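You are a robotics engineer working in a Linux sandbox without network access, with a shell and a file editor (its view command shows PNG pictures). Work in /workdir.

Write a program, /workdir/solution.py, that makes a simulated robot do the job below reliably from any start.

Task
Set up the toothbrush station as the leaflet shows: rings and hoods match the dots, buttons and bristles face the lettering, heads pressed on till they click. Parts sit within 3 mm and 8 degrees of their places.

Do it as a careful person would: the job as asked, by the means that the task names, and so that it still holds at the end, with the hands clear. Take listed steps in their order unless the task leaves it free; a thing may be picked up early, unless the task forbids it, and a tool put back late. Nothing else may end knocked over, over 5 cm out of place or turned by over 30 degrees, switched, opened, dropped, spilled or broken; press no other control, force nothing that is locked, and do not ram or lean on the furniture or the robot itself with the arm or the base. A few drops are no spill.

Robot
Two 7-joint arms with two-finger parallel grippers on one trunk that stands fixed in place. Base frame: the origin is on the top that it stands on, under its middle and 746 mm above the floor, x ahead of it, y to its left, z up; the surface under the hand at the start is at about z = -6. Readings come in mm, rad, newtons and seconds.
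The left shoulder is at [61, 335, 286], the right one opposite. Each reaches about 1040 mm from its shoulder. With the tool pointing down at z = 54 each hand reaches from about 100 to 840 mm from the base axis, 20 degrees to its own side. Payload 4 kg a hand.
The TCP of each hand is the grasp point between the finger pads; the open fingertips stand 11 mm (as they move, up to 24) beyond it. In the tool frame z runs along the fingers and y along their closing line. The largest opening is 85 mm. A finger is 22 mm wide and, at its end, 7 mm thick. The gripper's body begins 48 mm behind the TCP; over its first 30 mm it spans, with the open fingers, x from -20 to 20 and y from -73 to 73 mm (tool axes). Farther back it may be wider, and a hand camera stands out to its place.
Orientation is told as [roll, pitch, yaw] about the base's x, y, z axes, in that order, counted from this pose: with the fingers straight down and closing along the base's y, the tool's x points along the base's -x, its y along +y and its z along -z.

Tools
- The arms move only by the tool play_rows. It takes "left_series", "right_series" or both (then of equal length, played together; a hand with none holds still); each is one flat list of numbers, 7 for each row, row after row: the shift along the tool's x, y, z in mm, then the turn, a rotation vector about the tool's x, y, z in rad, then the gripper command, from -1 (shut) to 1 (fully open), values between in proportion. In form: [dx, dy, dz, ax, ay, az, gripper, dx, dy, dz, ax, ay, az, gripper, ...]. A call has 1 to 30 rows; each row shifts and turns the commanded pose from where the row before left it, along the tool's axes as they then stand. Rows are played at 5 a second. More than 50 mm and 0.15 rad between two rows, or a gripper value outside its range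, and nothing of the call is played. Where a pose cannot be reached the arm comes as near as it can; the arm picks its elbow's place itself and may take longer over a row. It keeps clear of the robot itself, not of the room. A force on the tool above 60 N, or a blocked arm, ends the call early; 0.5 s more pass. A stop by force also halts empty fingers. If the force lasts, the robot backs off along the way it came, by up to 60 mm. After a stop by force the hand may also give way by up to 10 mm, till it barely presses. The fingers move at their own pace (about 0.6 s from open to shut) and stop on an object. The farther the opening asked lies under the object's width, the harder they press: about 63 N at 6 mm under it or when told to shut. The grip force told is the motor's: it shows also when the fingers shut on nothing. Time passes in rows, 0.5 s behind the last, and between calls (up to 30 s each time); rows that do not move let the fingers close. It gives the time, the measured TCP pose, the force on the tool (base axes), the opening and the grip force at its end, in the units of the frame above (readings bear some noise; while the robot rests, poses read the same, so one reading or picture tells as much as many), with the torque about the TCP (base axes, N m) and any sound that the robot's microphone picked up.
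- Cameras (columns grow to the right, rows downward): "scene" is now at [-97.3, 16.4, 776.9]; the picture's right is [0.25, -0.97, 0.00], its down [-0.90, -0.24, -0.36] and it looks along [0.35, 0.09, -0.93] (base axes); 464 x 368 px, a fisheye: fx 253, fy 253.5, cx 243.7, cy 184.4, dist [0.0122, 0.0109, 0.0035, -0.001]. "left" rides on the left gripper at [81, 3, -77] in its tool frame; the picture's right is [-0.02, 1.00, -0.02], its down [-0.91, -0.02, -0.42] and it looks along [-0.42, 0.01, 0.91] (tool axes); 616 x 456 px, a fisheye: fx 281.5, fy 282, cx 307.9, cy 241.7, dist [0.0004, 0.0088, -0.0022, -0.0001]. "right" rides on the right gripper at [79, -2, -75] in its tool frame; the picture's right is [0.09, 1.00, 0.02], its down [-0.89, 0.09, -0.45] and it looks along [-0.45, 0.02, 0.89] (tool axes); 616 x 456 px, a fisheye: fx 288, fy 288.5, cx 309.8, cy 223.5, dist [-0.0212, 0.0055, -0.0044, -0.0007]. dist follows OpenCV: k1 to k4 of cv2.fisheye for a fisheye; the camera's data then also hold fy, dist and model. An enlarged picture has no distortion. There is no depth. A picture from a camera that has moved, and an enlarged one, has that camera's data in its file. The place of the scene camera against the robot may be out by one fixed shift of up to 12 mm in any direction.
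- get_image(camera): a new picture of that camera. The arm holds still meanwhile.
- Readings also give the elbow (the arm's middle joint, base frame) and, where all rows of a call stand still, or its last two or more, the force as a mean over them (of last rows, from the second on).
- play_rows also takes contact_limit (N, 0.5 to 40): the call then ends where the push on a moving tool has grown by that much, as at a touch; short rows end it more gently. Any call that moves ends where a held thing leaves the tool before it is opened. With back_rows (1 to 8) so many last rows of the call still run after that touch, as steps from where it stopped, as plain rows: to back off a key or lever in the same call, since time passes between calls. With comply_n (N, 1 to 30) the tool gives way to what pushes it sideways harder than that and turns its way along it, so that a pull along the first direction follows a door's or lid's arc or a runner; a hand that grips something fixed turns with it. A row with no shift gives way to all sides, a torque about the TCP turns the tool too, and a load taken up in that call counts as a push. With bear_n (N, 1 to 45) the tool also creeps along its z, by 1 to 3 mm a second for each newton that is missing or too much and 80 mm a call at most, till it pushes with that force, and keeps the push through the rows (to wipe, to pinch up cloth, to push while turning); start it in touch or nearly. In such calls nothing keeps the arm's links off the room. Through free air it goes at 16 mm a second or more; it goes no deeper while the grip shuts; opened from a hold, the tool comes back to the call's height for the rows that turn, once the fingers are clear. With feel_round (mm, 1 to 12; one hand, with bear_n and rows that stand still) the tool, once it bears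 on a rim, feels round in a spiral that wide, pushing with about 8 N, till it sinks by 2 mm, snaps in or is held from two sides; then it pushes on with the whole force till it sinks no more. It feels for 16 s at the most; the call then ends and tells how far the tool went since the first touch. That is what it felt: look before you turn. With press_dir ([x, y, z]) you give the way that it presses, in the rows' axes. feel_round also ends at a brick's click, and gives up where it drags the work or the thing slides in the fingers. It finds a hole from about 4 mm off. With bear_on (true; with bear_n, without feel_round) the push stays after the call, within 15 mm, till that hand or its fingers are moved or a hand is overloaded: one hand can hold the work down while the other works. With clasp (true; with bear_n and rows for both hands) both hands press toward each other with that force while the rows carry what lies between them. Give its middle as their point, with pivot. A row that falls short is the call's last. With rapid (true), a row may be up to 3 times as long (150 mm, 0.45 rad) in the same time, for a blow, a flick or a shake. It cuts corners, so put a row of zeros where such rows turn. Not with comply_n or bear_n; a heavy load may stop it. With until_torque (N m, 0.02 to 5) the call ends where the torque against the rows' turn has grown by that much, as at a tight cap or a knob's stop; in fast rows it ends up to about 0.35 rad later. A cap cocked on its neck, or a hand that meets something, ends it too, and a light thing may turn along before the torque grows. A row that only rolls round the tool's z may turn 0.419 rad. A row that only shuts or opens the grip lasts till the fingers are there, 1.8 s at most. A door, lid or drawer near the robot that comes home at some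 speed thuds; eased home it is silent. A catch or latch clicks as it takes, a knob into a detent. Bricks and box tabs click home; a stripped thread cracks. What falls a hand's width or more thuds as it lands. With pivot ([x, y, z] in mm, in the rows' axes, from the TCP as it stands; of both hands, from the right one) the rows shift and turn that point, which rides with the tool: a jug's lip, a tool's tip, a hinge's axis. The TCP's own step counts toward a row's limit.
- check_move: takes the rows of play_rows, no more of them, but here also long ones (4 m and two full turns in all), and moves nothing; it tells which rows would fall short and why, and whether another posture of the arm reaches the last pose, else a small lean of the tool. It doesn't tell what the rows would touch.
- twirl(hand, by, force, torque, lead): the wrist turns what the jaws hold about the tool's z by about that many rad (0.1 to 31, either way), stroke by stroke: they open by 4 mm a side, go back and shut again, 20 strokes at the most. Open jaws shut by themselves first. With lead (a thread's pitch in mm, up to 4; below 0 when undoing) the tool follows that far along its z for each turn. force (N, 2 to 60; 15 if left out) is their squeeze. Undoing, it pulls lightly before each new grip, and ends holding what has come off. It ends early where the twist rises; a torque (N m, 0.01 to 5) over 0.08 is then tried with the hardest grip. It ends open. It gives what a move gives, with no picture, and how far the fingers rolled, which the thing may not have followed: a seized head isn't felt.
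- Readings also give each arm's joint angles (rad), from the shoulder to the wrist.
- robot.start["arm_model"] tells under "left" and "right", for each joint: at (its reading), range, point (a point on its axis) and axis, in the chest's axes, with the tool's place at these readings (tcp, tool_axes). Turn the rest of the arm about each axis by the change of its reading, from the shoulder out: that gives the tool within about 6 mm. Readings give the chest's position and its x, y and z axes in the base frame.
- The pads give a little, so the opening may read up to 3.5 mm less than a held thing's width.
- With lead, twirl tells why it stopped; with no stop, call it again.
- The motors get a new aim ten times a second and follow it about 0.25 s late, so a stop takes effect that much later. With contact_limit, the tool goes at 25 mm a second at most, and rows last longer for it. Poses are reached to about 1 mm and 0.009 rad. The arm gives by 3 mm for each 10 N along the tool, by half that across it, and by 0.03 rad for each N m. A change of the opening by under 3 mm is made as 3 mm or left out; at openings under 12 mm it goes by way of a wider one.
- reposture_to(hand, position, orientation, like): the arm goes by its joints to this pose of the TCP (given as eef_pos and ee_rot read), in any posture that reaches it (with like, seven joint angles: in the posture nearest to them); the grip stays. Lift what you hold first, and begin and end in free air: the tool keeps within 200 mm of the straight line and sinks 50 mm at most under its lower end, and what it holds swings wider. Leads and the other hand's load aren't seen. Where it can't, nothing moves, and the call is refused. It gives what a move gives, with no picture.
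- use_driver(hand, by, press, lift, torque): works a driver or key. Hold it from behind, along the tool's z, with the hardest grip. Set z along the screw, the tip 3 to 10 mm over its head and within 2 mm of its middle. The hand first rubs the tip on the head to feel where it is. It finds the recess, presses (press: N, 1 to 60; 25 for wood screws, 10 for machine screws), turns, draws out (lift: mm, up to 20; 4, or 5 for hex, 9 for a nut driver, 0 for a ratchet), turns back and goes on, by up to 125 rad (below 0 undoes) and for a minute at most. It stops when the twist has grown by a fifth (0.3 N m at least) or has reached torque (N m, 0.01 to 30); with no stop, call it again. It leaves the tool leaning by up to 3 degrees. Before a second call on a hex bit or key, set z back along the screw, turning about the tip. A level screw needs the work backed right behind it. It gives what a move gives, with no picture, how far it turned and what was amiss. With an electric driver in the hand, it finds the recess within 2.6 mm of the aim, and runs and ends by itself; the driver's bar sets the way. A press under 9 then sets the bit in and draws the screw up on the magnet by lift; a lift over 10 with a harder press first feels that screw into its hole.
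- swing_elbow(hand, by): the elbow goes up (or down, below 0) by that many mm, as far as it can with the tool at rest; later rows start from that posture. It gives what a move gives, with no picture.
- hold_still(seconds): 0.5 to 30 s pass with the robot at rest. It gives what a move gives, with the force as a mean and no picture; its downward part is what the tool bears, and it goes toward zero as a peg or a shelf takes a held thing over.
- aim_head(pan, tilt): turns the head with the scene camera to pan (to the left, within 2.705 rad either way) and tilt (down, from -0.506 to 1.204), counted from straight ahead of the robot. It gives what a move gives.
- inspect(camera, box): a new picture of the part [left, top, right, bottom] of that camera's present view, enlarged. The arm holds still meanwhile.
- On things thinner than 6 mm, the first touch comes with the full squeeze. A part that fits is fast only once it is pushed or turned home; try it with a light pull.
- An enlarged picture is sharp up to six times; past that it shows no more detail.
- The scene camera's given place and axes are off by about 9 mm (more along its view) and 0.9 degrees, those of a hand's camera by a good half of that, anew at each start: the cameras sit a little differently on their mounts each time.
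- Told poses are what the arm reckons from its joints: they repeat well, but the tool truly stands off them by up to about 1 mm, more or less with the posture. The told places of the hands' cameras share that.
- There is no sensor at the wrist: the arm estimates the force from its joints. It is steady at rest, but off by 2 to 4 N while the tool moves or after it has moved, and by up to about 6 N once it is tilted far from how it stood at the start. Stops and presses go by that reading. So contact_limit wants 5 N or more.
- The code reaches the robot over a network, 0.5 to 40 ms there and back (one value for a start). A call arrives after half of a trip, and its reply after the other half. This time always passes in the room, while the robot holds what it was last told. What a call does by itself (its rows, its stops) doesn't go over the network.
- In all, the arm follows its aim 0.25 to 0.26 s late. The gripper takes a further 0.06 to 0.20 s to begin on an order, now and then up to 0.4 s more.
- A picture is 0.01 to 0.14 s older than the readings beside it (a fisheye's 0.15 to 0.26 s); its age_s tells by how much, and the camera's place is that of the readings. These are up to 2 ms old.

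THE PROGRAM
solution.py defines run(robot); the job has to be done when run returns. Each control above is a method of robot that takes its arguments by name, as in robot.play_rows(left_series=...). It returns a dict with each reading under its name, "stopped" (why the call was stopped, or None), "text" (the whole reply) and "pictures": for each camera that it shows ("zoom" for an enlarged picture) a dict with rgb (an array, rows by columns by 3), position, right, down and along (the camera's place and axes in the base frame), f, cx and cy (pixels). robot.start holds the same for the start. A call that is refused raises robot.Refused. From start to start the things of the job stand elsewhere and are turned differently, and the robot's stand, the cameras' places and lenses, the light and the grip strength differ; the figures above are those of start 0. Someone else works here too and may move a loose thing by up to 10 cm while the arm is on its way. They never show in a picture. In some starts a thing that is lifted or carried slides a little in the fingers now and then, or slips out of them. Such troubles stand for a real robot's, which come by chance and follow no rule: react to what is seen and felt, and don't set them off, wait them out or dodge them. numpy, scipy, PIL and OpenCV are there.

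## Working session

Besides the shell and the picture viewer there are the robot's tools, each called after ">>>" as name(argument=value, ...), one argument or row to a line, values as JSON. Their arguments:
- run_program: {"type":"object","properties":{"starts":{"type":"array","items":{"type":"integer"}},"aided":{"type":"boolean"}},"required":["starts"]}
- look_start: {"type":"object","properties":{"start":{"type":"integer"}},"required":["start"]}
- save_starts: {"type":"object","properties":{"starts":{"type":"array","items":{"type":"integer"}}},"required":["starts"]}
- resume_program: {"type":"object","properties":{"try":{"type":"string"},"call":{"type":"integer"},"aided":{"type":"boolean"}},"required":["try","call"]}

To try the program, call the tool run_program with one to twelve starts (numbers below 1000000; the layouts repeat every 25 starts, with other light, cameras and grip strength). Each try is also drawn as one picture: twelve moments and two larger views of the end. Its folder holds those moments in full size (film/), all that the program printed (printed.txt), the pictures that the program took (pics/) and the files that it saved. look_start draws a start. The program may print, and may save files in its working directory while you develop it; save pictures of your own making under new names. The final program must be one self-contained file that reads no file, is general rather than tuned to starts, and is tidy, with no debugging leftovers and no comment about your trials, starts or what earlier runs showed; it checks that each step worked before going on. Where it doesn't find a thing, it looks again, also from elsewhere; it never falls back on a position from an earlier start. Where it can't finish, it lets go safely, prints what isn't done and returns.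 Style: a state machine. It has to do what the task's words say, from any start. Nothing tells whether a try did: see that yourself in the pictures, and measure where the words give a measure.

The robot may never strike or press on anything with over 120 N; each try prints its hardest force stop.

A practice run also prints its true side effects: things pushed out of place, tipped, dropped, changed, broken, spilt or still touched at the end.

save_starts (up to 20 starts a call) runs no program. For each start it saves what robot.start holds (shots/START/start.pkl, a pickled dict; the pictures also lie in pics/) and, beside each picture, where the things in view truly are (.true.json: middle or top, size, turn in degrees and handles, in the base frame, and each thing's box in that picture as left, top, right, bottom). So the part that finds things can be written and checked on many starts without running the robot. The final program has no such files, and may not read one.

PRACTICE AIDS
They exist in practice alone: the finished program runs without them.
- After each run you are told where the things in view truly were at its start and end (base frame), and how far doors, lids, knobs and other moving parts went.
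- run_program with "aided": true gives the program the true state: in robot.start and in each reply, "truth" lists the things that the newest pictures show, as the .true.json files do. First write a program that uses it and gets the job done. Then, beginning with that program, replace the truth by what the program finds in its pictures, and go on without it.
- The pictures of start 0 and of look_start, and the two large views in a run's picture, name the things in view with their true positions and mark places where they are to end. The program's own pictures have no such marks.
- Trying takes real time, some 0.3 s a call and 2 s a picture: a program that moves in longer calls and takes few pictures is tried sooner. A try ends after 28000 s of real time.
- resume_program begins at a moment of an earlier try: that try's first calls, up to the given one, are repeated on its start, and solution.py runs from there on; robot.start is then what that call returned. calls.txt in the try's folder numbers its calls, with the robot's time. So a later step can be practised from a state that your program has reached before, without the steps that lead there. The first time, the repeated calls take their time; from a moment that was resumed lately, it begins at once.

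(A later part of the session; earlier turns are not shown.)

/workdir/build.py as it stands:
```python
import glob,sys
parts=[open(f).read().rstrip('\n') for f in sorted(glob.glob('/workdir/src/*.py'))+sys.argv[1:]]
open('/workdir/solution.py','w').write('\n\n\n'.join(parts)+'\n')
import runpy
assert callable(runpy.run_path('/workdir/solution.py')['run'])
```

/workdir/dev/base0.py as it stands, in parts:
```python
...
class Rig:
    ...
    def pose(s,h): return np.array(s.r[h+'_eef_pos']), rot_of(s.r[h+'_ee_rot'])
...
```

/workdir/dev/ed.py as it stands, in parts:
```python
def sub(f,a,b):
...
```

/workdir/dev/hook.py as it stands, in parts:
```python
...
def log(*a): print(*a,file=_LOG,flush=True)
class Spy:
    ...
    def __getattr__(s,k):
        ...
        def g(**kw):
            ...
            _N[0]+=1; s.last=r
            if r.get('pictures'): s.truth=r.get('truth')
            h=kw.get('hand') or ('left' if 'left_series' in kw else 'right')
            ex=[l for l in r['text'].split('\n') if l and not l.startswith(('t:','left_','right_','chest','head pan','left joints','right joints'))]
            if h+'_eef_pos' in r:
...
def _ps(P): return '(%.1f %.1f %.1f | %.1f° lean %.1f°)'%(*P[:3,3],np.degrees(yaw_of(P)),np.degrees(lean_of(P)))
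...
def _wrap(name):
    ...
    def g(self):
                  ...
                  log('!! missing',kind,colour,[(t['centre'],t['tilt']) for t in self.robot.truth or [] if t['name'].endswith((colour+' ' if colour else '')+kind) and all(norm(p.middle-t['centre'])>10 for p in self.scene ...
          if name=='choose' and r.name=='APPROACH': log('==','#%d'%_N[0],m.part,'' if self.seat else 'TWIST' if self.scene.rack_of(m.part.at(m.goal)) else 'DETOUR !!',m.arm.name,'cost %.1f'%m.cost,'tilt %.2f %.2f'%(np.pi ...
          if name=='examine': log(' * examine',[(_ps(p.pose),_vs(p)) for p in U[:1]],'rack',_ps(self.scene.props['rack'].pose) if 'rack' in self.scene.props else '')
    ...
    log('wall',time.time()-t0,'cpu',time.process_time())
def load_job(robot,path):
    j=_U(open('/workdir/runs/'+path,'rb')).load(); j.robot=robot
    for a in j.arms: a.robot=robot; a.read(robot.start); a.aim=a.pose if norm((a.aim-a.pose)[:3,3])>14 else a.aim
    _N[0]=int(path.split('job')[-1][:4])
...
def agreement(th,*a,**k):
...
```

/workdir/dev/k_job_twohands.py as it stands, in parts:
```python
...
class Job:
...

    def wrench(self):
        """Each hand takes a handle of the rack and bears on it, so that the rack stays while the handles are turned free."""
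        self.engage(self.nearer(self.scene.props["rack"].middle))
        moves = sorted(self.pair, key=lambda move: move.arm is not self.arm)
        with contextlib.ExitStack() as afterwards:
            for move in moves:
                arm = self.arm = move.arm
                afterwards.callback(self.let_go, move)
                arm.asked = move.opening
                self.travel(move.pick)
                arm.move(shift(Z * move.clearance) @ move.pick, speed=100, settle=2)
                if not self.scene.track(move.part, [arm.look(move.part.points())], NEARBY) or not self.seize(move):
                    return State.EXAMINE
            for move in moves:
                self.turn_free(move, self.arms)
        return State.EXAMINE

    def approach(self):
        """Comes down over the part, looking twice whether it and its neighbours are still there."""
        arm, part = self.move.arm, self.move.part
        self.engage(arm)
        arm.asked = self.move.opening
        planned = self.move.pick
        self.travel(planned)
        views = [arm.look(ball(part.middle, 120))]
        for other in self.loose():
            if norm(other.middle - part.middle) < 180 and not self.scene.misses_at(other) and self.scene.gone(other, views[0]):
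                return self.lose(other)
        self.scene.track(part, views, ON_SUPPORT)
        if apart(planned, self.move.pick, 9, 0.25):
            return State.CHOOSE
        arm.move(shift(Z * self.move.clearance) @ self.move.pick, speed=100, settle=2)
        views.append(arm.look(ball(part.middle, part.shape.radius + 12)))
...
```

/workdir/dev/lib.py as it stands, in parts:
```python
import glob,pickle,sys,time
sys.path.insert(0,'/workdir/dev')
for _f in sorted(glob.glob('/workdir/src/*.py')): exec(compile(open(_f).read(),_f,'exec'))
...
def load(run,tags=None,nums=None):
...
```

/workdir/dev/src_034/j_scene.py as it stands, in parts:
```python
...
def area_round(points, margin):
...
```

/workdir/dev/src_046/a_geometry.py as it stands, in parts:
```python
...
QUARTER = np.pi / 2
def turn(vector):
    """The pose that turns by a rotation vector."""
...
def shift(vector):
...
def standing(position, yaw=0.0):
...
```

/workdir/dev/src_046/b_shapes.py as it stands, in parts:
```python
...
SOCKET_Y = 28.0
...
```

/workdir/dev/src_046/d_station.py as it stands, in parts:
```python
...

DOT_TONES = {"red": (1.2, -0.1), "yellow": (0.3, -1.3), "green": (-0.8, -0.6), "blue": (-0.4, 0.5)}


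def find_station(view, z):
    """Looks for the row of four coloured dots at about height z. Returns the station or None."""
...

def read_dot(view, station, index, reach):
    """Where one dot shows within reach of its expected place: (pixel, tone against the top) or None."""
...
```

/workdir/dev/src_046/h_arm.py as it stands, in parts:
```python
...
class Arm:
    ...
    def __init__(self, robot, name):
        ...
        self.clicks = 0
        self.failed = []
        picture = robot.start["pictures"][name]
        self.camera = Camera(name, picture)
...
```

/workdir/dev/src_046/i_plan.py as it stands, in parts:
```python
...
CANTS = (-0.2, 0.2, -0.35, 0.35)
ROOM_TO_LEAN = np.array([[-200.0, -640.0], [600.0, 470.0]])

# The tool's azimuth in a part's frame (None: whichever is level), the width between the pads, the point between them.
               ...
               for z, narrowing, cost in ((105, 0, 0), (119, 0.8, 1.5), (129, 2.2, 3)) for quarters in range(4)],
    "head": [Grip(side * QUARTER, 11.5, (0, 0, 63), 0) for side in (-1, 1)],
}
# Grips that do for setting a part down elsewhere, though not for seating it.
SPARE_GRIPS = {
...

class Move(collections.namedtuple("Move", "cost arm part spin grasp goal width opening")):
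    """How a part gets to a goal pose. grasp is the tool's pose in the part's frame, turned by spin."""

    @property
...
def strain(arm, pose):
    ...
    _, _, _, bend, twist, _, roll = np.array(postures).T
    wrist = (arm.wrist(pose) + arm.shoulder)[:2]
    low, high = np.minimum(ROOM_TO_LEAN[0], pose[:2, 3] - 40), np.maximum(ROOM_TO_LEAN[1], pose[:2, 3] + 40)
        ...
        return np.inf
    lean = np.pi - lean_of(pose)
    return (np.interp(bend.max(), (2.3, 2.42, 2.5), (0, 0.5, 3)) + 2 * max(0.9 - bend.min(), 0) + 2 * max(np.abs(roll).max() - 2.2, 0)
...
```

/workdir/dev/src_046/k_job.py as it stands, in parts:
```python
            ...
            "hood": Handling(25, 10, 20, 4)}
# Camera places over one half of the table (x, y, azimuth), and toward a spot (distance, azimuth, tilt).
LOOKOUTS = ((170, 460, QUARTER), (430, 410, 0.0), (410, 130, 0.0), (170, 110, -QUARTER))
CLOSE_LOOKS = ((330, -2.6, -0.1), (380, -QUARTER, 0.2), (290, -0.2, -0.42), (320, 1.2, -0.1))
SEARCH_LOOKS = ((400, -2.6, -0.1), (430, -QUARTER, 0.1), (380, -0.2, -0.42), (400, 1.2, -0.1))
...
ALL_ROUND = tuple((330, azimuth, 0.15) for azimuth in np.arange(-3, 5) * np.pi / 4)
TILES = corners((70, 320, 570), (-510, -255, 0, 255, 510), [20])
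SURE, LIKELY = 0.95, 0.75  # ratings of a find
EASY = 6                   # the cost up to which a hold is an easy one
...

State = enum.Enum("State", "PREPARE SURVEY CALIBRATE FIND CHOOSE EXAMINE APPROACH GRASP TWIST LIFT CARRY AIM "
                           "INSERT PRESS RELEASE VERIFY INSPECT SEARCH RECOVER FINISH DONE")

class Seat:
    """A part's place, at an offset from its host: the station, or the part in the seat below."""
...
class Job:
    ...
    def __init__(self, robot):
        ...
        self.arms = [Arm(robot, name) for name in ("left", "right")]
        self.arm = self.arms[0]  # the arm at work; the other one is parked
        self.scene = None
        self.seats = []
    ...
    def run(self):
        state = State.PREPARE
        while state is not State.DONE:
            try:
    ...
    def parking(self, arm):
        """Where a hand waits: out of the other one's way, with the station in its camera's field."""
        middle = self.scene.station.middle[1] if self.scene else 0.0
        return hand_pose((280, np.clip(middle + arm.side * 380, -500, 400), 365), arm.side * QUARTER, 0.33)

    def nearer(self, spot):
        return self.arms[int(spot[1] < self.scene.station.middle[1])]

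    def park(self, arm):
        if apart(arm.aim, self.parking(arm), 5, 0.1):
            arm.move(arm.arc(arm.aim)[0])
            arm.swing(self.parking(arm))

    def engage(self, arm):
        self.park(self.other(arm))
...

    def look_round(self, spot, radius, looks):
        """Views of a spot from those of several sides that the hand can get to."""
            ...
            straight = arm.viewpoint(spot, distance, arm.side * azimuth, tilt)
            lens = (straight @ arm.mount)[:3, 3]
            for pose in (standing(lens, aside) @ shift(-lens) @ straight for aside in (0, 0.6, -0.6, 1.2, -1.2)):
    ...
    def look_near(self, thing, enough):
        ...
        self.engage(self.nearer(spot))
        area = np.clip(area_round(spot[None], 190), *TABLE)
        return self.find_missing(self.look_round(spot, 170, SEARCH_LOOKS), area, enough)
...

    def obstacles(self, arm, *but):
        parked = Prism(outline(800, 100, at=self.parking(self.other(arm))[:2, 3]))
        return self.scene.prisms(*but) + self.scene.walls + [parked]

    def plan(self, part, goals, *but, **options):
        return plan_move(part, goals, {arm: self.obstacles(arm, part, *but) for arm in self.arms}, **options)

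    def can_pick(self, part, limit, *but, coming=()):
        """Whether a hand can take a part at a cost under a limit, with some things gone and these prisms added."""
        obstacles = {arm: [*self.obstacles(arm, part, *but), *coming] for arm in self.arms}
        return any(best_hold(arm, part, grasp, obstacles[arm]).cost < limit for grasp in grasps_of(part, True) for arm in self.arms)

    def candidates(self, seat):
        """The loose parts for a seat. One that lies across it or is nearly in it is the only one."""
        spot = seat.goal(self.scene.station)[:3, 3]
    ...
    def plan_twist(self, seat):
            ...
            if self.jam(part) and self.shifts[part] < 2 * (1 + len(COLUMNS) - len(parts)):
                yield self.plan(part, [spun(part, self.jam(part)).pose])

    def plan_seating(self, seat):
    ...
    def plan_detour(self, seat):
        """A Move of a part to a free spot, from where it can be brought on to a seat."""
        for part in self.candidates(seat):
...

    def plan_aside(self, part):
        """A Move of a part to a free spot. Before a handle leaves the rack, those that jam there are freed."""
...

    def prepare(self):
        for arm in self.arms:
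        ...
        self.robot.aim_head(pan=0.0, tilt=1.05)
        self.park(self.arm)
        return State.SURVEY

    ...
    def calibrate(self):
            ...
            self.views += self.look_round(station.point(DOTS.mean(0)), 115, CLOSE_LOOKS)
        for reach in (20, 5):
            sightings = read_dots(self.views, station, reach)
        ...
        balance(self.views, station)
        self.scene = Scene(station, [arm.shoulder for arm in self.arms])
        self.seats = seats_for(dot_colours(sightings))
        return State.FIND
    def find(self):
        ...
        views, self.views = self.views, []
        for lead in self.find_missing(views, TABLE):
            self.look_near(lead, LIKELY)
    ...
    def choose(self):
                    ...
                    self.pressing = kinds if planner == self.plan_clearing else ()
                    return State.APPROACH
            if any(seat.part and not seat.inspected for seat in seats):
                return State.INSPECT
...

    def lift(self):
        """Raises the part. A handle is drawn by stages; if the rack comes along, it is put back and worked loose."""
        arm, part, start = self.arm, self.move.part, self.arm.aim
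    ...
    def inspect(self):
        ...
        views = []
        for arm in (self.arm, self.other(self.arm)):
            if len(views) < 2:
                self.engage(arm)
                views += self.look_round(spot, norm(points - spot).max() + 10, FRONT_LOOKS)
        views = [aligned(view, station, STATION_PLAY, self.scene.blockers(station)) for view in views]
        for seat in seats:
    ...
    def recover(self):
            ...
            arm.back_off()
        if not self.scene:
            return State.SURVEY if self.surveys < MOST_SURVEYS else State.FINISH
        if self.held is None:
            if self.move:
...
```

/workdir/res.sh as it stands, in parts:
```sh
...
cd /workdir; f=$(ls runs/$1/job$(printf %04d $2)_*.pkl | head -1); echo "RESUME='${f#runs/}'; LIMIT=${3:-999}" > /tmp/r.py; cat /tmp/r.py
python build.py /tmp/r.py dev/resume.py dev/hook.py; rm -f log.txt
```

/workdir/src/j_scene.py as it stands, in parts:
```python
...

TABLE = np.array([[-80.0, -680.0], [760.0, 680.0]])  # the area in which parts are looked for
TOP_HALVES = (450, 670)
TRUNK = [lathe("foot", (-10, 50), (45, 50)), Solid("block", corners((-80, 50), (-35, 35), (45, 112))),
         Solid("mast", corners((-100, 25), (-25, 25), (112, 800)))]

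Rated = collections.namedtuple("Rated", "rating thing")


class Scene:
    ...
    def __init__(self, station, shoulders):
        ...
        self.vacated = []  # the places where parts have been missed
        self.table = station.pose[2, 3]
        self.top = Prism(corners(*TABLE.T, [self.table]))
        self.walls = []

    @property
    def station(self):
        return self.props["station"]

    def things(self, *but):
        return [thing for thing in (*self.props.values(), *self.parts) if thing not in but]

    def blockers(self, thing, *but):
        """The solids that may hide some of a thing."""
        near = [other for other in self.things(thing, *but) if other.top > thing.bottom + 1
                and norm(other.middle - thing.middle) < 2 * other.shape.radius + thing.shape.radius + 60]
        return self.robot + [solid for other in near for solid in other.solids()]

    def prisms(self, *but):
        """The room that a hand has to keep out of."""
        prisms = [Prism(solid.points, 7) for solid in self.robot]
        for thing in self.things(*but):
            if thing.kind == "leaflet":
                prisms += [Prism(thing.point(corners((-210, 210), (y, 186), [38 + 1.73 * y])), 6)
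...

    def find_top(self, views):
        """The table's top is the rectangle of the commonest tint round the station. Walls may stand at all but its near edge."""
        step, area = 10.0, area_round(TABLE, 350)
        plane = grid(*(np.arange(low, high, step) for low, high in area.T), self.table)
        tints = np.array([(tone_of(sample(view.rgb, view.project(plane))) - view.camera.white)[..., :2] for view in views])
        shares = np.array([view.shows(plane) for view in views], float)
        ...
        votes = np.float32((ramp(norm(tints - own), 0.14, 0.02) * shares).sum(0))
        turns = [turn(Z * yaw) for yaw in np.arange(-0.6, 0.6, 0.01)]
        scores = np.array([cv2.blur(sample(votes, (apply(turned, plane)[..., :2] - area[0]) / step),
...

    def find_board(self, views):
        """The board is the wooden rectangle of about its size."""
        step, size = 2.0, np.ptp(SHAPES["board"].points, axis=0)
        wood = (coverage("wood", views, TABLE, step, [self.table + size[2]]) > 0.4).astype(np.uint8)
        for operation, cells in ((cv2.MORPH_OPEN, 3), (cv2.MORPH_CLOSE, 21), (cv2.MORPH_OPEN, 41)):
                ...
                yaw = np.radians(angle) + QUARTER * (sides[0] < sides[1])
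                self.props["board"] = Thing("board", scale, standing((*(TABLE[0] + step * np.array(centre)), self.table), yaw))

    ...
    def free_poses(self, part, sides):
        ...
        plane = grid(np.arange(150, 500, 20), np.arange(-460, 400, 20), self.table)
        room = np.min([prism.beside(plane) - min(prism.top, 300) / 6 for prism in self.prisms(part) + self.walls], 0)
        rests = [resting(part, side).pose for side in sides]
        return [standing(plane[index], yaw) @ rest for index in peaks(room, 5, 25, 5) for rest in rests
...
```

```bash
cd /workdir; cat > /tmp/e.py <<'E'
import sys; sys.path.insert(0,'dev')
from ed import *
f='src/d_station.py'
between(f,'def find_station(view, z):','def read_dot(','''def dot_rows(view):
    """Stations whose row of four coloured dots a view may show, each after how clearly their sockets show."""
    step = 2.0
    plane = grid(np.arange(0, 800, step), np.arange(-500, 500, step), STATION_TOP - 5)
    pixels = view.project(plane)
    tone = sample(tone_of(view.rgb), pixels)
    chroma = np.ascontiguousarray(tone[..., :2])
    spot = norm(cv2.GaussianBlur(chroma, (0, 0), 3 / step) - cv2.GaussianBlur(chroma, (0, 0), 8 / step))
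    spots = np.array([plane[index] for index in peaks(spot * view.contains(pixels, 8), 6, 0.12, 60)])
    for first, last in itertools.permutations(spots, 2):
        scale = norm(last - first) / (COLUMNS[-1] - COLUMNS[0])
        if 0.8 < scale < 1.2 and norm(np.linspace(first, last, 4)[:, None] - spots).min(1).max() <= 4:
            station = Thing("station", scale, standing((first + last) / 2, heading(last - first)) @ shift(-DOTS.mean(0) * scale))
            between, within = (view.brightness(station.point(corners(xs, [SOCKET_Y], [STATION_TOP]))).mean()
                               for xs in ((-50, 0, 50), COLUMNS))
            if between - within > 0.03:
                yield Rated(between - within, station)


def find_station(views):
    """The station on which the views agree best, or None."""
    options = [max(rows, key=lambda row: row.rating) for rows in (list(dot_rows(view)) for view in views) if rows]
    return max((thing for _, thing in options), default=None,
               key=lambda one: sum(rating for rating, other in options if not apart(one.pose, other.pose, 20, 0.1)))


''')
sub(f,'''"blue": (-0.4, 0.5)}
''','''"blue": (-0.4, 0.5)}

Rated = collections.namedtuple("Rated", "rating thing")
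''')
sub(f,"each after how clearly their sockets show","rated by how clearly their sockets show")
f='src/j_scene.py'
sub(f,'''TABLE = np.array([[-80.0, -680.0], [760.0, 680.0]])  # the area in which parts are looked for
TOP_HALVES = (450, 670)
''','''TOP_HALVES = (670, 450)
''')
sub(f,'''
Rated = collections.namedtuple("Rated", "rating thing")
''','')
between(f,'        self.table = station.pose[2, 3]','    def things(','''        self.walls = []
        self.lay_top(station.pose @ shift(Y * 60))

    @property
    def station(self):
        return self.props["station"]

    @property
    def table(self):
        """The height of the table's top."""
        return self.station.pose[2, 3]

    def lay_top(self, pose):
        """Takes the table's top to lie at a pose, with the area to search on it and walls at its back and its left."""
        x, y = TOP_HALVES
        self.area = area_round(apply(pose, [X * x, X * -x, Y * y, Y * -y]), 0)
        self.top, *self.walls[:] = (Prism(apply(pose, corners(xs, ys, [800]))) for xs, ys in (
            ((-x, x), (-y, y)), ((-x, 2 * x), (y, 2 * y)), ((-x, -2 * x), (-2 * y, y))))

''')
between(f,'    def find_top(','        tints =','''    def find_top(self, views):
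        """The table's top is the rectangle of the commonest tint round the station."""
        step, area = 10.0, area_round(self.station.middle[None], 900)
        plane = grid(*(np.arange(low, high, step) for low, high in area.T), self.table)
''')
between(f,'        turns = [turn(Z * yaw) for yaw in np.arange(-0.6','    def find_board(','''        turns = [standing(self.station.middle, yaw) @ shift(-self.station.middle)
                 for yaw in yaw_of(self.station.pose) + np.arange(-0.3, 0.3, 0.01)]
        scores = np.array([cv2.blur(sample(votes, (apply(turned, plane)[..., :2] - area[0]) / step),
                                    [round(2 * half / step) for half in TOP_HALVES]) for turned in turns])
        which, *cell = np.unravel_index((scores * (norm(plane - self.station.middle) < 130)).argmax(), scores.shape)
        self.lay_top(turns[which] @ shift(plane[tuple(cell)] - (X + Y) * step / 2))

    def find_leaflet(self, views):
        """The leaflet stands behind the station and faces about the same way."""
        model = spun(resting(Thing("leaflet", 1.0, np.eye(4)), -Z), yaw_of(self.station.pose) - 0.55)
        guesses = [model.at(shift(place) @ model.pose) for place in self.station.point(corners((-270, -90, 90, 270), (240, 400), [0]))]
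        rough, standout = max((close_in(guess, best_views(guess, views, 12), period=1.3) for guess in guesses),
                              key=lambda found: found[1])
        if standout > 0.35:
            views = best_views(rough, views, 12)
            sizes = [rough.grown(share).at(rough.pose @ shift(X * share * end))
                     for share in (0, -0.04, 0.04, -0.08, 0.08, -0.12, 0.12) for end in (-210, 210)]
            self.props["leaflet"] = max((fit(size, views, (5, 5, 0, 0, 0, 0.05), reach=6) for size in sizes),
                                        key=lambda leaflet: agreement(leaflet, views)[0])

''')
sub(f,'coverage("wood", views, TABLE,','coverage("wood", views, self.area,')
sub(f,'(*(TABLE[0] + step','(*(self.area[0] + step')
sub(f,'''        room = np.min([prism.beside(plane) - min(prism.top, 300) / 6 for prism in self.prisms(part) + self.walls], 0)
''','''        room = np.min([-self.top.beside(plane) - 50]
                      + [prism.beside(plane) - min(prism.top, 300) / 6 for prism in self.prisms(part)], 0)
''')
f='src/h_arm.py'
sub(f,'''        self.failed = []
''','''        self.failed = []  # the poses at which grips went wrong
        self.walls = []
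''')
f='src/i_plan.py'
sub(f,'''ROOM_TO_LEAN = np.array([[-200.0, -640.0], [600.0, 470.0]])
''','''ROOM_TO_LEAN = 170  # how near to a wall the wrist may lean
''')
between(f,'    wrist = (arm.wrist(pose) + arm.shoulder)[:2]','    lean = np.pi','''    tcp, wrist = pose[:3, 3], arm.wrist(pose) + arm.shoulder
    if np.ptp(roll) > 2 or any(wall.beside(wrist) < min(ROOM_TO_LEAN, wall.beside(tcp) - 40) for wall in arm.walls):
        return np.inf
''')
sub(f,'''    "head": [Grip(side * QUARTER, 11.5, (0, 0, 63), 0) for side in (-1, 1)],
''','''    "head": [Grip(side * QUARTER, 11.5, (0, 0, 63), 0) for side in (-1, 1)],
    "rack": [Grip(0, 60, (x, 0, 15), 0) for x in (-98, 98)],
''')
sub(f,'''class Move(collections.namedtuple("Move", "cost arm part spin grasp goal width opening")):
    """How a part gets to a goal pose. grasp is the tool's pose in the part's frame, turned by spin."""
''','''class Move(collections.namedtuple("Move", "cost arm part spin grasp goal width opening brace", defaults=[None])):
    """How a part gets to a goal pose. grasp is the tool's pose in the part's frame, turned by spin.

    brace is a Move by which the other hand holds something still meanwhile."""
''')
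f='src/k_job.py'
between(f,'# Camera places over one half','CLOSE_LOOKS','''# Camera places over a hand's half of the table and over the rest of it (x, y, azimuth).
LOOKOUTS = ((170, 460, QUARTER), (430, 410, 0.0), (410, 130, 0.0), (170, 110, -QUARTER))
FURTHER_LOOKOUTS = ((230, -90, -0.8), (480, 20, 0.0), (780, 30, 0.0), (780, 280, 0.0), (620, 260, QUARTER))
# Camera places toward a spot (distance, azimuth, tilt).
''')
sub(f,'''TILES = corners((70, 320, 570), (-510, -255, 0, 255, 510), [20])
''','''TILES = corners((-510, -255, 0, 255, 510), (-230, 20, 270), [25])  # round the station
''')
between(f,'State = enum.Enum(','class Seat:','''State = enum.Enum("State", "LOCATE PREPARE SURVEY CALIBRATE FIND CHOOSE EXAMINE APPROACH GRASP TWIST WRENCH LIFT CARRY "
                           "AIM INSERT PRESS RELEASE VERIFY INSPECT SEARCH RECOVER FINISH DONE")


''')
sub(f,'''        self.arm = self.arms[0]  # the arm at work; the other one is parked
''','''        self.workers = self.arms  # those that have room to work
        self.arm = self.arms[0]  # the arm at work; the other one is parked
''')
sub(f,'state = State.PREPARE\n','state = State.LOCATE\n')
between(f,'''        """Where a hand waits''','    def park(','''        """Where a hand waits: out of the other one's way, with the station in its camera's field.

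        An arm that has no room to work lies stretched out along the wall, so that its elbow stays low."""
        station = self.scene.station
        if arm in self.workers:
            return hand_pose((280, np.clip(station.middle[1] + arm.side * 380, -500, 400), 365), arm.side * QUARTER, 0.33)
        x = apply(inverse(station.pose), arm.shoulder)[0]
        return station.pose @ hand_pose((x - np.sign(x) * 560, 290, 370), QUARTER, 0.2)

    def nearer(self, spot):
        return self.workers[-int(spot[1] < self.scene.station.middle[1])]

''')
between(f,'    def look_round(','            lens = (straight','''    def look_round(self, spot, radius, looks, ahead=0.0):
        """Views of a spot from those of several sides, counted from the azimuth ahead, that the hand can get to."""
        arm, views, prisms = self.arm, [], self.obstacles(self.arm)
        for distance, azimuth, tilt in looks:
            straight = arm.viewpoint(spot, distance, ahead + arm.side * azimuth, tilt)
''')
sub(f,'190), *TABLE)','190), *self.scene.area)')
between(f,'    def obstacles(','    def candidates(','''    def obstacles(self, arm, *but):
        other = self.other(arm)
        parked = Prism(np.vstack([outline(800, 100, at=spot) for spot in (other.shoulder, self.parking(other)[:, 3])]))
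        return self.scene.prisms(*but) + self.scene.walls + [parked]

    def plan(self, part, goals, *but, **options):
        return plan_move(part, goals, {arm: self.obstacles(arm, part, *but) for arm in self.workers}, **options)

    def can_pick(self, part, limit, *but, coming=()):
        """Whether a hand can take a part at a cost under a limit, with some things gone and these prisms added."""
        obstacles = {arm: [*self.obstacles(arm, part, *but), *coming] for arm in self.workers}
        return any(best_hold(arm, part, grasp, obstacles[arm]).cost < limit for grasp in grasps_of(part, True) for arm in obstacles)

''')
sub(f,'''                yield self.plan(part, [spun(part, self.jam(part)).pose])
''','''                goal = spun(part, self.jam(part)).pose
                if self.shifts[part]:
                    yield from sorted(self.plan_wrench(part, goal), key=lambda move: move.cost + move.brace.cost)
                yield self.plan(part, [goal])

    def plan_wrench(self, part, goal):
        """Moves that turn a handle in its socket while the other hand holds the rack, without crossing the arms."""
        scene, rack = self.scene, self.scene.rack_of(part)
        for arm, helper in itertools.permutations(self.workers, 2):
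            move = plan_move(part, [goal], {arm: scene.prisms(part) + scene.walls})
            if move:
                hand = [Prism(apply(pose, solid.points), 12) for pose in (move.pick, move.goal @ move.grasp)
                        for solid in BODY_SOLIDS + finger_solids(move.opening)]
                brace = plan_move(rack, [rack.pose], {helper: scene.prisms(rack) + scene.walls + hand})
                if brace and (brace.pick - move.pick)[1, 3] * helper.side > 0:
                    yield move._replace(brace=brace)
''')
between(f,'''        """A Move of a part to a free spot, from where''','    def plan_aside(','''        """A Move of a part to a free spot: one from where it can be brought on to a seat, or else any."""
        for part in self.candidates(seat):
            lying = lean_of(part.pose) > 0.3
            stops = self.scene.free_poses(part, (-Z, *SIDES[part.kind]) if lying else (-Z,))
            yield self.plan(part, [seat.goal(self.scene.station)], seat.covered, stops=stops)
            if lying and self.shifts[part] < MOST_SHIFTS:
                yield from self.plan_aside(part)

''')
between(f,'    def prepare(self):','        for reach in (20, 5):','''    def locate(self):
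        """The head finds the station roughly. That tells where the walls are, before the arms go anywhere."""
        camera = Camera("scene", self.robot.start["pictures"]["scene"])
        for pan, tilt in HEAD_POSES:
            self.robot.aim_head(pan=pan, tilt=tilt)
            lens = inverse(told_pose(self.robot.get_image(camera="scene")["pictures"]["scene"]))
            boxes = [camera.box(apply(lens, ball(spot, 260))) for spot in corners((280, 500), (-160, 0, 160), [30])]
            station = find_station([View(camera, self.robot.inspect(camera="scene", box=box)["pictures"]["zoom"]) for box in boxes])
            if station:
                self.scene = Scene(station, [arm.shoulder for arm in self.arms])
                self.workers = [arm for arm in self.arms if self.scene.walls[0].beside(arm.shoulder) > ELBOW_ROOM]
                return State.PREPARE if self.workers else State.FINISH
        return State.FINISH

    def prepare(self):
        """Raises the hands and parks them."""
        for arm in self.arms:
            arm.walls = self.scene.walls
            spot = (320, arm.shoulder[1], 350) if arm in self.workers else self.parking(arm)[:3, 3]
            arm.move(at_height(arm.aim, max(arm.aim[2, 3], 330)), shift(spot - arm.aim[:3, 3]) @ arm.aim)
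        self.park(self.arm)
        return State.SURVEY

    def survey(self):
        """The hands look over the table, each time from somewhat different places."""
        swerve = 0.15 * ((self.surveys + 1) // 2) * (-1) ** self.surveys
        bias, tiles = self.scene.top.centre[1] / 1000, apply(self.scene.station.pose, TILES)
        self.surveys += 1
        self.views = []
        for arm in self.workers:
            self.engage(arm)
            self.park(arm)
            for x, y, azimuth in LOOKOUTS + FURTHER_LOOKOUTS * (len(self.workers) == 1):
                spot = np.array([x, (arm.side + bias) * y, 0.0])
                for view in self.look_round(spot, 400, [(440, azimuth, -0.42)], swerve):
                    self.views += [view] + [arm.look(tile + corners((-150, 150), (-150, 150), [0])) for tile in tiles if arm.faces(tile)]
        return State.FIND if self.seats else State.CALIBRATE

    def calibrate(self):
        """Finds the station exactly. Its dots, seen from all round, show how the hands' cameras sit."""
        again = State.SURVEY if self.surveys < MOST_SURVEYS else State.FINISH
        station = find_station(self.views)
        if not station:
            return again
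        spot = station.point(DOTS.mean(0))
        for arm in self.arms[::-1]:
            if arm in self.workers:
                self.engage(arm)
                self.views += self.look_round(spot, 115, CLOSE_LOOKS)
            else:
                self.views.append(arm.look(ball(spot, 115)))
''')
sub(f,'''        self.scene = Scene(station, [arm.shoulder for arm in self.arms])
        self.seats =''','''        self.scene.props["station"] = station
        self.seats =''')
sub(f,'self.find_missing(views, TABLE)','self.find_missing(views, self.scene.area)')
sub(f,'''                    return State.APPROACH
''','''                    return State.WRENCH if self.move.brace else State.APPROACH
''')
sub(f,'''    def lift(self):
''','''    def wrench(self):
        """Turns a stubborn handle in its socket, rocking it, while the other hand holds the rack."""
        part, rack = self.move.part, self.move.brace.part
        self.examined.discard(part)
        moves = sorted((self.move, self.move.brace), key=lambda move: move.arm is not self.nearer(rack.middle))
        self.engage(moves[0].arm)
        with self.gripping(moves[0]), self.gripping(moves[1]):
            angle = wrap(yaw_of(self.move.goal) - yaw_of(part.pose))
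            rock(self.move.arm, part.point((0, 0, 9)), rack.pose[:3, 0], 3 + int(15 * abs(angle)), twist=angle)
        return State.EXAMINE

    @contextlib.contextmanager
    def gripping(self, move):
        """Holds a thing for a while. Whatever happens, the hand lets go and is parked afterwards."""
        self.arm = arm = move.arm
        arm.asked = move.opening
        arm.failed.append(move.pick)
        try:
            self.travel(move.pick)
            arm.move(shift(Z * move.clearance) @ move.pick, speed=100, settle=2)
            arm.feel(move.pick)
            if (arm.pose - move.pick)[2, 3] < 3:
                arm.grip(move.width - 8)
            if abs(arm.opening - move.width) > 5:
                raise Halted(arm.text)
            yield
        finally:
            arm.grip(move.opening)
            self.park(arm)

    def lift(self):
''')
sub(f,'''        for arm in (self.arm, self.other(self.arm)):
            if len(views) < 2:
                self.engage(arm)
                views += self.look_round(spot, norm(points - spot).max() + 10, FRONT_LOOKS)
''','''        for arm in (self.arm, self.other(self.arm)):
            if len(views) < 2 and arm in self.workers:
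                self.engage(arm)
                views += self.look_round(spot, norm(points - spot).max() + 10, FRONT_LOOKS, yaw_of(station.pose) + QUARTER)
''')
sub(f,'''        if not self.scene:
            return State.SURVEY if self.surveys < MOST_SURVEYS else State.FINISH
''','''        if not self.seats:
            return State.SURVEY if self.scene and self.surveys < MOST_SURVEYS else State.FINISH
''')
sub(f,'''            self.park(self.arm)
        undone = [str(seat) for seat in self.seats if seat.part is None] if self.scene else''','''            if self.scene:
                self.park(self.arm)
        undone = [str(seat) for seat in self.seats if seat.part is None] if self.seats else''')
sub(f,'''# Camera places over a hand's half''','''HEAD_POSES = ((0.0, 1.05), (0.5, 0.9), (-0.5, 0.9), (0.0, 0.7))  # pan and tilt
ELBOW_ROOM = 330  # an arm that stands nearer to the back wall could strike what hangs there
# Camera places over a hand's half''')
E
python /tmp/e.py; sed -i 's/^Scene.vacated=.*$/Scene.vacated=[]/' dev/lib.py; cat >> dev/lib.py <<'E'
_job0=job
def job(run,n):
    j=_job0(run,n); fix_old(j); return j
def fix_old(j):
    if j.scene and not hasattr(j,'workers'):
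        j.workers=j.arms; s=j.scene; s.walls=[]
        c=s.top.centre if hasattr(s,'top') else None
        y=yaw_of(s.station.pose)
        s.lay_top(s.station.pose@shift(Y*60) if c is None else standing((*c,s.table),y+wrap(heading(s.top.axes[:,0])-y,QUARTER)))
        for a in j.arms: a.walls=s.walls
E
python - <<'E'
import sys; sys.path.insert(0,'/workdir/dev')
from ed import *
s=open('/workdir/dev/lib.py').read(); fo=s[s.index('def fix_old'):]
sub('dev/hook.py',"def load_job(robot,path):",fo+"def load_job(robot,path):")
sub('dev/hook.py',"j.robot=robot\n","j.robot=robot; fix_old(j)\n")
sub('dev/hook.py',"if name=='choose' and r.name=='APPROACH': log('==','#%d'%_N[0],m.part,'' if self.seat else 'TWIST'","if name=='locate' and self.scene: log(' = located',_ps(self.scene.station.pose),self.scene.station.scale,[a.name for a in self.workers])\n          if name=='choose' and r.name in('APPROACH','WRENCH'): log('==','#%d'%_N[0],m.part,'' if self.seat else 'WRENCH !!' if m.brace else 'TWIST'")
sub('dev/hook.py',"            if r.get('pictures'): s.truth=r.get('truth')\n","            if r.get('pictures'): s.truth=r.get('truth')\n            if k=='inspect' and kw['camera']=='scene': pickle.dump(r['pictures']['zoom'],open('s%04d.pkl'%_N[0],'wb'))\n")
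E
cat > dev/t41.py <<'E'
from t50 import *
from t19 import dry
for k in map(int,sys.argv[1:]):
    r,n=last[k]; j=job(r,n); j.scene.find_top(load(r,['SURVEY'],range(n))); old=j.scene.props['leaflet']; j.scene.find_leaflet(load(r,['SURVEY','CALIB'],range(n))); j.shifts.clear()
    new=j.scene.props['leaflet']
    for s in j.seats: s.tries=0
    t=time.time(); out,left=dry(j,45,False)
    print(k,'leaf %.0f'%np.abs(new.points()-old.points()).max(),len(out),' '.join('%d:%s'%(i,o) for i,o in enumerate(out) if 'DET' in o or i>2 and 'timer' in o or float(o.split(':')[1][1:].split('/')[0])>11),'LEFT',left,'%.0fs'%(time.time()-t),flush=True)
E
cd dev; (python t41.py 0 1 2 3 4 5 6 7 8 9 10 11 > /tmp/o1 2>&1 &  python t41.py 12 13 14 15 16 17 18 19 20 21 22 24 > /tmp/o2 2>&1; wait); cat /tmp/o1 /tmp/o2
```

```text
0 leaf 0 25 1:DET-tray:r26/0.4,0.4[6s](150 -160 -6 -30° lean 0) 7:TW-handle:l20/0.6,0.6[0s] 18:DET-head:r15/0.0,0.0[7s](490 -238 -6 0° lean 0) LEFT [] 25s
1 leaf 0 22 15:DET-head:r19/0.2,0.2[6s](372 -461 -3 -120° lean 0) LEFT [] 18s
2 leaf 0 22 11:ring:r17/0.2,0.3[0s] LEFT [] 11s
3 leaf 0 25 1:DET-tray:l22/0.5,0.5[7s](150 100 -3 -60° lean 0) 10:handle:l13/0.0,0.0[0s] 18:DET-head:r19/0.2,0.3[9s](352 -219 -3 -60° lean 0) LEFT [] 26s
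4 leaf 0 22  LEFT [] 9s
5 leaf 0 24 17:head:r12/0.0,0.0[0s] 22:DET-hood:r19/0.3,0.3[12s](483 -168 2 -60° lean 90) LEFT [] 24s
6 leaf 0 24 8:handle:l12/0.5,0.5[1s] 10:handle:l12/0.6,0.6[0s] 17:DET-head:r18/0.5,0.5[5s](472 -461 0 -120° lean 0) LEFT [] 18s
7 leaf 0 24 7:TW-handle:l12/0.5,0.5[0s] 10:handle:l12/0.8,0.8[0s] LEFT [] 10s
8 leaf 0 23 20:hood:r12/0.6,0.7[0s] LEFT [] 11s
9 leaf 0 22  LEFT [] 14s
10 leaf 0 21 4:TW-handle:l14/0.2,0.2[0s] LEFT [] 12s
11 leaf 0 25 4:DET-handle:l7/0.2,0.2[3s](330 340 -4 -90° lean 0) 5:DET-handle:l10/0.2,0.2[3s](290 240 -4 30° lean 0) 6:timer:l10/0.5,0.5[1s] LEFT [] 27s
12 leaf 0 24 1:DET-timer:l14/0.5,0.5[2s](150 140 -7 -15° lean 0) LEFT [] 16s
13 leaf 0 23 13:DET-ring:r27/0.3,0.3[3s](170 140 -4 0° lean 0) LEFT [] 14s
14 leaf 0 25 0:DET-hood:r3/0.0,0.0[1s](490 -180 -3 -90° lean 0) LEFT [] 13s
15 leaf 0 23  LEFT [] 15s
16 leaf 0 25 19:DET-head:r13/0.0,0.0[6s](172 79 -1 -120° lean 0) LEFT [] 17s
17 leaf 0 24  LEFT [] 11s
18 leaf 0 23 21:DET-hood:r18/0.0,0.0[7s](497 -448 3 60° lean 90) LEFT [] 20s
19 leaf 0 25 0:DET-ring:r4/0.0,0.0[2s](150 -60 -3 75° lean 0) 18:DET-head:r14/0.0,0.0[6s](452 -339 -3 -60° lean 0) LEFT [] 17s
20 leaf 0 18 12:ring:r14/0.2,0.2[1s] LEFT ['head', 'blue hood', 'green hood', 'yellow hood', 'red hood'] 19s
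21 leaf 0 24  LEFT [] 13s
22 leaf 0 26 14:DET-ring:r16/0.0,0.0[3s](150 140 -8 75° lean 0) 18:DET-head:r14/0.0,0.0[7s](472 -79 -8 -60° lean 0) 20:DET-head:r12/0.0,0.0[6s](472 -79 -8 -60° lean 0) LEFT [] 29s
24 leaf 0 23 22:hood:r12/0.6,0.6[0s] LEFT [] 10s
```

```bash
cd /workdir/dev; cat > t58.py <<'E'
from t50 import *
from t19 import ps
ims=[]
for k in map(int,sys.argv[1:]):
    r,n=last[k]; j=job(r,n); s=j.scene; old=s.props.pop('leaflet'); V=load(r,['SURVEY','CALIB'],range(n))
    model = spun(resting(Thing("leaflet", 1.0, np.eye(4)), -Z), yaw_of(s.station.pose) - 0.55)
    G= [model.at(shift(place) @ model.pose) for place in s.station.point(corners((-270, -90, 90, 270), (240, 400), [0]))]
    print(k,len(V),ps(old.pose),np.round([close_in(g,best_views(g,V,12),period=1.3)[1] for g in G],2))
    s.find_leaflet(V); print(s.props.get('leaflet') and ps(s.props['leaflet'].pose))
E
python t58.py 11 12 5
```

```text
11 53 (611 54 -4 92° lean 0) [0.   0.   0.   0.   0.   0.   0.01 0.  ]
None
12 53 (469 135 -7 -84° lean 0) [0.   0.   0.   0.   0.01 0.   0.   0.01]
None
5 57 (412 118 -7 -75° lean 0) [0.   0.   0.   0.   0.   0.   0.   0.01]
None
```

```bash
cd /workdir/dev; cat t39.py | head -12; sed -i "s/V=load(r,\['SURVEY','CALIB'\],range(n))/V=views(r,j)/; s/^from t19 import ps/from t39 import views,ps/" t58.py; python t58.py 11 12 5 24 13
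```

```text
from lib import *
from t19 import first
from PIL import Image
ims=[]
def views(run,j):
    V=load(run,['SURVEY','CALIB'],range(0,125)); cam={a.name:a.camera for a in j.arms}
    for v in V: v.camera=cam[v.camera.name]; v.settle()
    return V
if __name__=='__main__':
  for run in sys.argv[1:]:
    j=first(run); S=j.scene; V=views(run,j); S.find_leaflet(V); L=S.props['leaflet']; B=best_views(L,V,12)
    print(run,L.scale,L.pose[:3,3],agreement(L,B))Traceback (most recent call last):
  File "/workdir/dev/t58.py", line 2, in <module>
    from t39 import views,ps
ImportError: cannot import name 'ps' from 't39' (/workdir/dev/t39.py)
```

```bash
cd /workdir/dev; sed -i "s/^from t39 import views,ps/from t39 import views\nfrom t19 import ps/" t58.py; sed -i 's/^    print(k,len(V).*$//; s/s.find_leaflet(V); print(/s.find_top(V); s.find_leaflet(V); print(k,apply(inverse(s.station.pose),np.r_[s.top.centre,0])[:2].round(),round(np.degrees(wrap(heading(s.top.axes[:,0])-yaw_of(s.station.pose),QUARTER))),ps(old.pose),/' t58.py; (python t58.py 0 1 2 3 4 5 6 7 8 9 10 11 > /tmp/o1 2>&1 &  python t58.py 12 13 14 15 16 17 18 19 20 21 22 24 > /tmp/o2 2>&1; wait); cat /tmp/o1 /tmp/o2 | sed 's/ lean 0//g'
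```

```text
0 [-15.  75.] 0 (492 80 -6 -90°) (492 80 -6 -90°)
1 [ 5. 65.] 0 (460 -202 -3 -97°) (460 -202 -3 -97°)
2 [ 5. 65.] 0 (444 -97 -9 -98°) (444 -97 -9 -98°)
3 [-8. 55.] 3 (423 -23 -3 -96°) (423 -23 -3 -96°)
4 [ 5. 65.] 0 (483 71 -6 -90°) (483 71 -6 -90°)
5 [ 5. 65.] 0 (412 118 -7 -75°) (412 118 -7 -75°)
6 [ 5. 65.] 0 (478 -35 0 -105°) (478 -36 0 -105°)
7 [-5. 75.] 7 (398 -33 -7 -79°) (397 -33 -7 -79°)
8 [-13.  56.] -2 (470 47 -6 -88°) (470 52 -6 -88°)
9 [ 5. 65.] 0 (469 37 -9 -86°) (468 53 -9 -86°)
10 [ 1. 55.] 5 (501 20 -6 -81°) (501 20 -6 -81°)
11 [ 5. 45.] 0 (611 54 -4 92°) (432 64 -4 -88°)
12 [ 6. 66.] 8 (469 135 -7 -84°) (469 135 -7 -84°)
13 [ 9. 56.] 6 (465 127 -4 -107°) (465 127 -4 -107°)
14 [ 5. 65.] 0 (470 87 -3 -83°) (470 87 -3 -83°)
15 [ 5. 65.] 0 (506 69 -8 -89°) (506 69 -8 -89°)
16 [ 9. 44.] -5 (496 98 -1 -105°) (496 98 -1 -105°)
17 [14. 45.] 1 (490 -87 -5 -96°) (490 -87 -5 -96°)
18 [-5. 65.] 0 (469 -54 -6 -92°) (469 -54 -6 -92°)
19 [-2. 45.] -3 (451 -39 -3 -87°) (451 -39 -3 -87°)
20 [-5. 65.] 0 (475 32 -5 -92°) (475 32 -5 -92°)
21 [ 5. 65.] 0 (509 13 -7 -99°) (510 13 -7 -99°)
22 [ 5. 65.] 0 (465 271 -8 -93°) (465 271 -8 -93°)
24 [-10.  44.] 6 (481 129 -6 -101°) (481 129 -6 -101°)
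```

```bash
cd /workdir; sed -i "s/j.scene.find_top(load(r,\['SURVEY'\],range(n))); old=j.scene.props\['leaflet'\]; j.scene.find_leaflet(load(r,\['SURVEY','CALIB'\],range(n)));/V=views(r,j); j.scene.find_top(V); old=j.scene.props['leaflet']; j.scene.find_leaflet(V);/; s/^from t19 import dry/from t19 import dry\nfrom t39 import views/" dev/t41.py; python build.py dev/hook.py; rm -f log.txt
```

```text
(no output)
```

>>> run_program(
  starts=[48,73],
  aided=true,
)

```text
start 48: the program ran to its end; ended at 33 s after 24 calls; force stops 0; side effects: none; picture: runs/053_start48/film.png
truly, at the start (base frame, mm): toothbrush handle middle [846.0, 253.0, 80.0], turned -21.0 degrees; red hood middle [372.0, 184.0, 10.0], turned 121.0 degrees; toothbrush handle middle [792.0, 246.0, 82.0], turned -25.0 degrees; yellow ring middle [479.0, 210.0, 0.0], turned -115.0 degrees; yellow hood middle [159.0, -110.0, 10.0], turned 65.0 degrees; toothbrush handle middle [737.0, 240.0, 80.0], turned -51.0 degrees; green ring middle [252.0, 298.0, 0.0], turned -172.0 degrees; green hood middle [265.0, 225.0, 10.0], turned -144.0 degrees; toothbrush handle middle [683.0, 234.0, 80.0], turned 1.0 degrees; blue ring middle [125.0, 112.0, 10.0], turned 74.0 degrees; blue hood middle [70.0, 130.0, 10.0], turned 30.0 degrees; rinsing beaker middle [668.0, -21.0, 34.0], turned 113.0 degrees; rinsing beaker middle [786.0, 125.0, 34.0], turned 56.0 degrees; floss tray middle [240.0, -99.0, 12.0], turned 103.0 degrees; sand timer middle [847.0, -4.0, 31.0], turned 109.0 degrees; brush head middle [293.0, 23.0, 44.0], turned 161.0 degrees
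truly, at the end (base frame, mm): toothbrush handle middle [846.0, 253.0, 80.0], turned -21.0 degrees; red hood middle [372.0, 184.0, 10.0], turned 121.0 degrees; toothbrush handle middle [792.0, 246.0, 82.0], turned -25.0 degrees; yellow ring middle [479.0, 210.0, 0.0], turned -115.0 degrees; yellow hood middle [159.0, -110.0, 10.0], turned 65.0 degrees; toothbrush handle middle [737.0, 240.0, 80.0], turned -51.0 degrees; green ring middle [252.0, 298.0, 0.0], turned -172.0 degrees; green hood middle [265.0, 225.0, 10.0], turned -144.0 degrees; toothbrush handle middle [683.0, 234.0, 80.0], turned 1.0 degrees; blue ring middle [125.0, 112.0, 10.0], turned 74.0 degrees; blue hood middle [70.0, 130.0, 10.0], turned 30.0 degrees; rinsing beaker middle [668.0, -21.0, 34.0], turned 113.0 degrees; rinsing beaker middle [786.0, 125.0, 34.0], turned 56.0 degrees; floss tray middle [240.0, -99.0, 12.0], turned 103.0 degrees; sand timer middle [847.0, -4.0, 31.0], turned 109.0 degrees; brush head middle [293.0, 23.0, 44.0], turned 161.0 degrees
Not in place: any part (no station seen)

start 73: the program ran to its end; ended at 31 s after 22 calls; force stops 0; side effects: none; picture: runs/053_start73/film.png
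truly, at the start (base frame, mm): toothbrush handle middle [846.0, 253.0, 80.0], turned -21.0 degrees; red ring middle [63.0, -127.0, 0.0], turned -84.0 degrees; red hood middle [372.0, 184.0, 10.0], turned 121.0 degrees; toothbrush handle middle [792.0, 246.0, 82.0], turned -25.0 degrees; yellow ring middle [479.0, 210.0, 0.0], turned -115.0 degrees; yellow hood middle [159.0, -110.0, 10.0], turned 65.0 degrees; toothbrush handle middle [737.0, 240.0, 80.0], turned -51.0 degrees; green ring middle [252.0, 298.0, 0.0], turned -172.0 degrees; green hood middle [265.0, 225.0, 10.0], turned -144.0 degrees; toothbrush handle middle [683.0, 234.0, 80.0], turned 1.0 degrees; blue hood middle [70.0, 130.0, 10.0], turned 30.0 degrees; rinsing beaker middle [668.0, -21.0, 34.0], turned 113.0 degrees; rinsing beaker middle [786.0, 125.0, 34.0], turned 56.0 degrees; floss tray middle [240.0, -99.0, 12.0], turned 103.0 degrees; sand timer middle [847.0, -4.0, 31.0], turned 109.0 degrees; brush head middle [293.0, 23.0, 44.0], turned 161.0 degrees
truly, at the end (base frame, mm): toothbrush handle middle [846.0, 253.0, 80.0], turned -21.0 degrees; red hood middle [372.0, 184.0, 10.0], turned 121.0 degrees; toothbrush handle middle [792.0, 246.0, 82.0], turned -25.0 degrees; yellow ring middle [479.0, 210.0, 0.0], turned -115.0 degrees; yellow hood middle [159.0, -110.0, 10.0], turned 65.0 degrees; toothbrush handle middle [737.0, 240.0, 80.0], turned -51.0 degrees; green ring middle [252.0, 298.0, 0.0], turned -172.0 degrees; green hood middle [265.0, 225.0, 10.0], turned -144.0 degrees; toothbrush handle middle [683.0, 234.0, 80.0], turned 1.0 degrees; blue hood middle [70.0, 130.0, 10.0], turned 30.0 degrees; rinsing beaker middle [668.0, -21.0, 34.0], turned 113.0 degrees;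 rinsing beaker middle [786.0, 125.0, 34.0], turned 56.0 degrees; floss tray middle [240.0, -99.0, 12.0], turned 103.0 degrees; sand timer middle [847.0, -4.0, 31.0], turned 109.0 degrees; brush head middle [293.0, 23.0, 44.0], turned 161.0 degrees; brush head middle [209.0, 55.0, 44.0], turned 163.0 degrees
Not in place: any part (no station seen)
```

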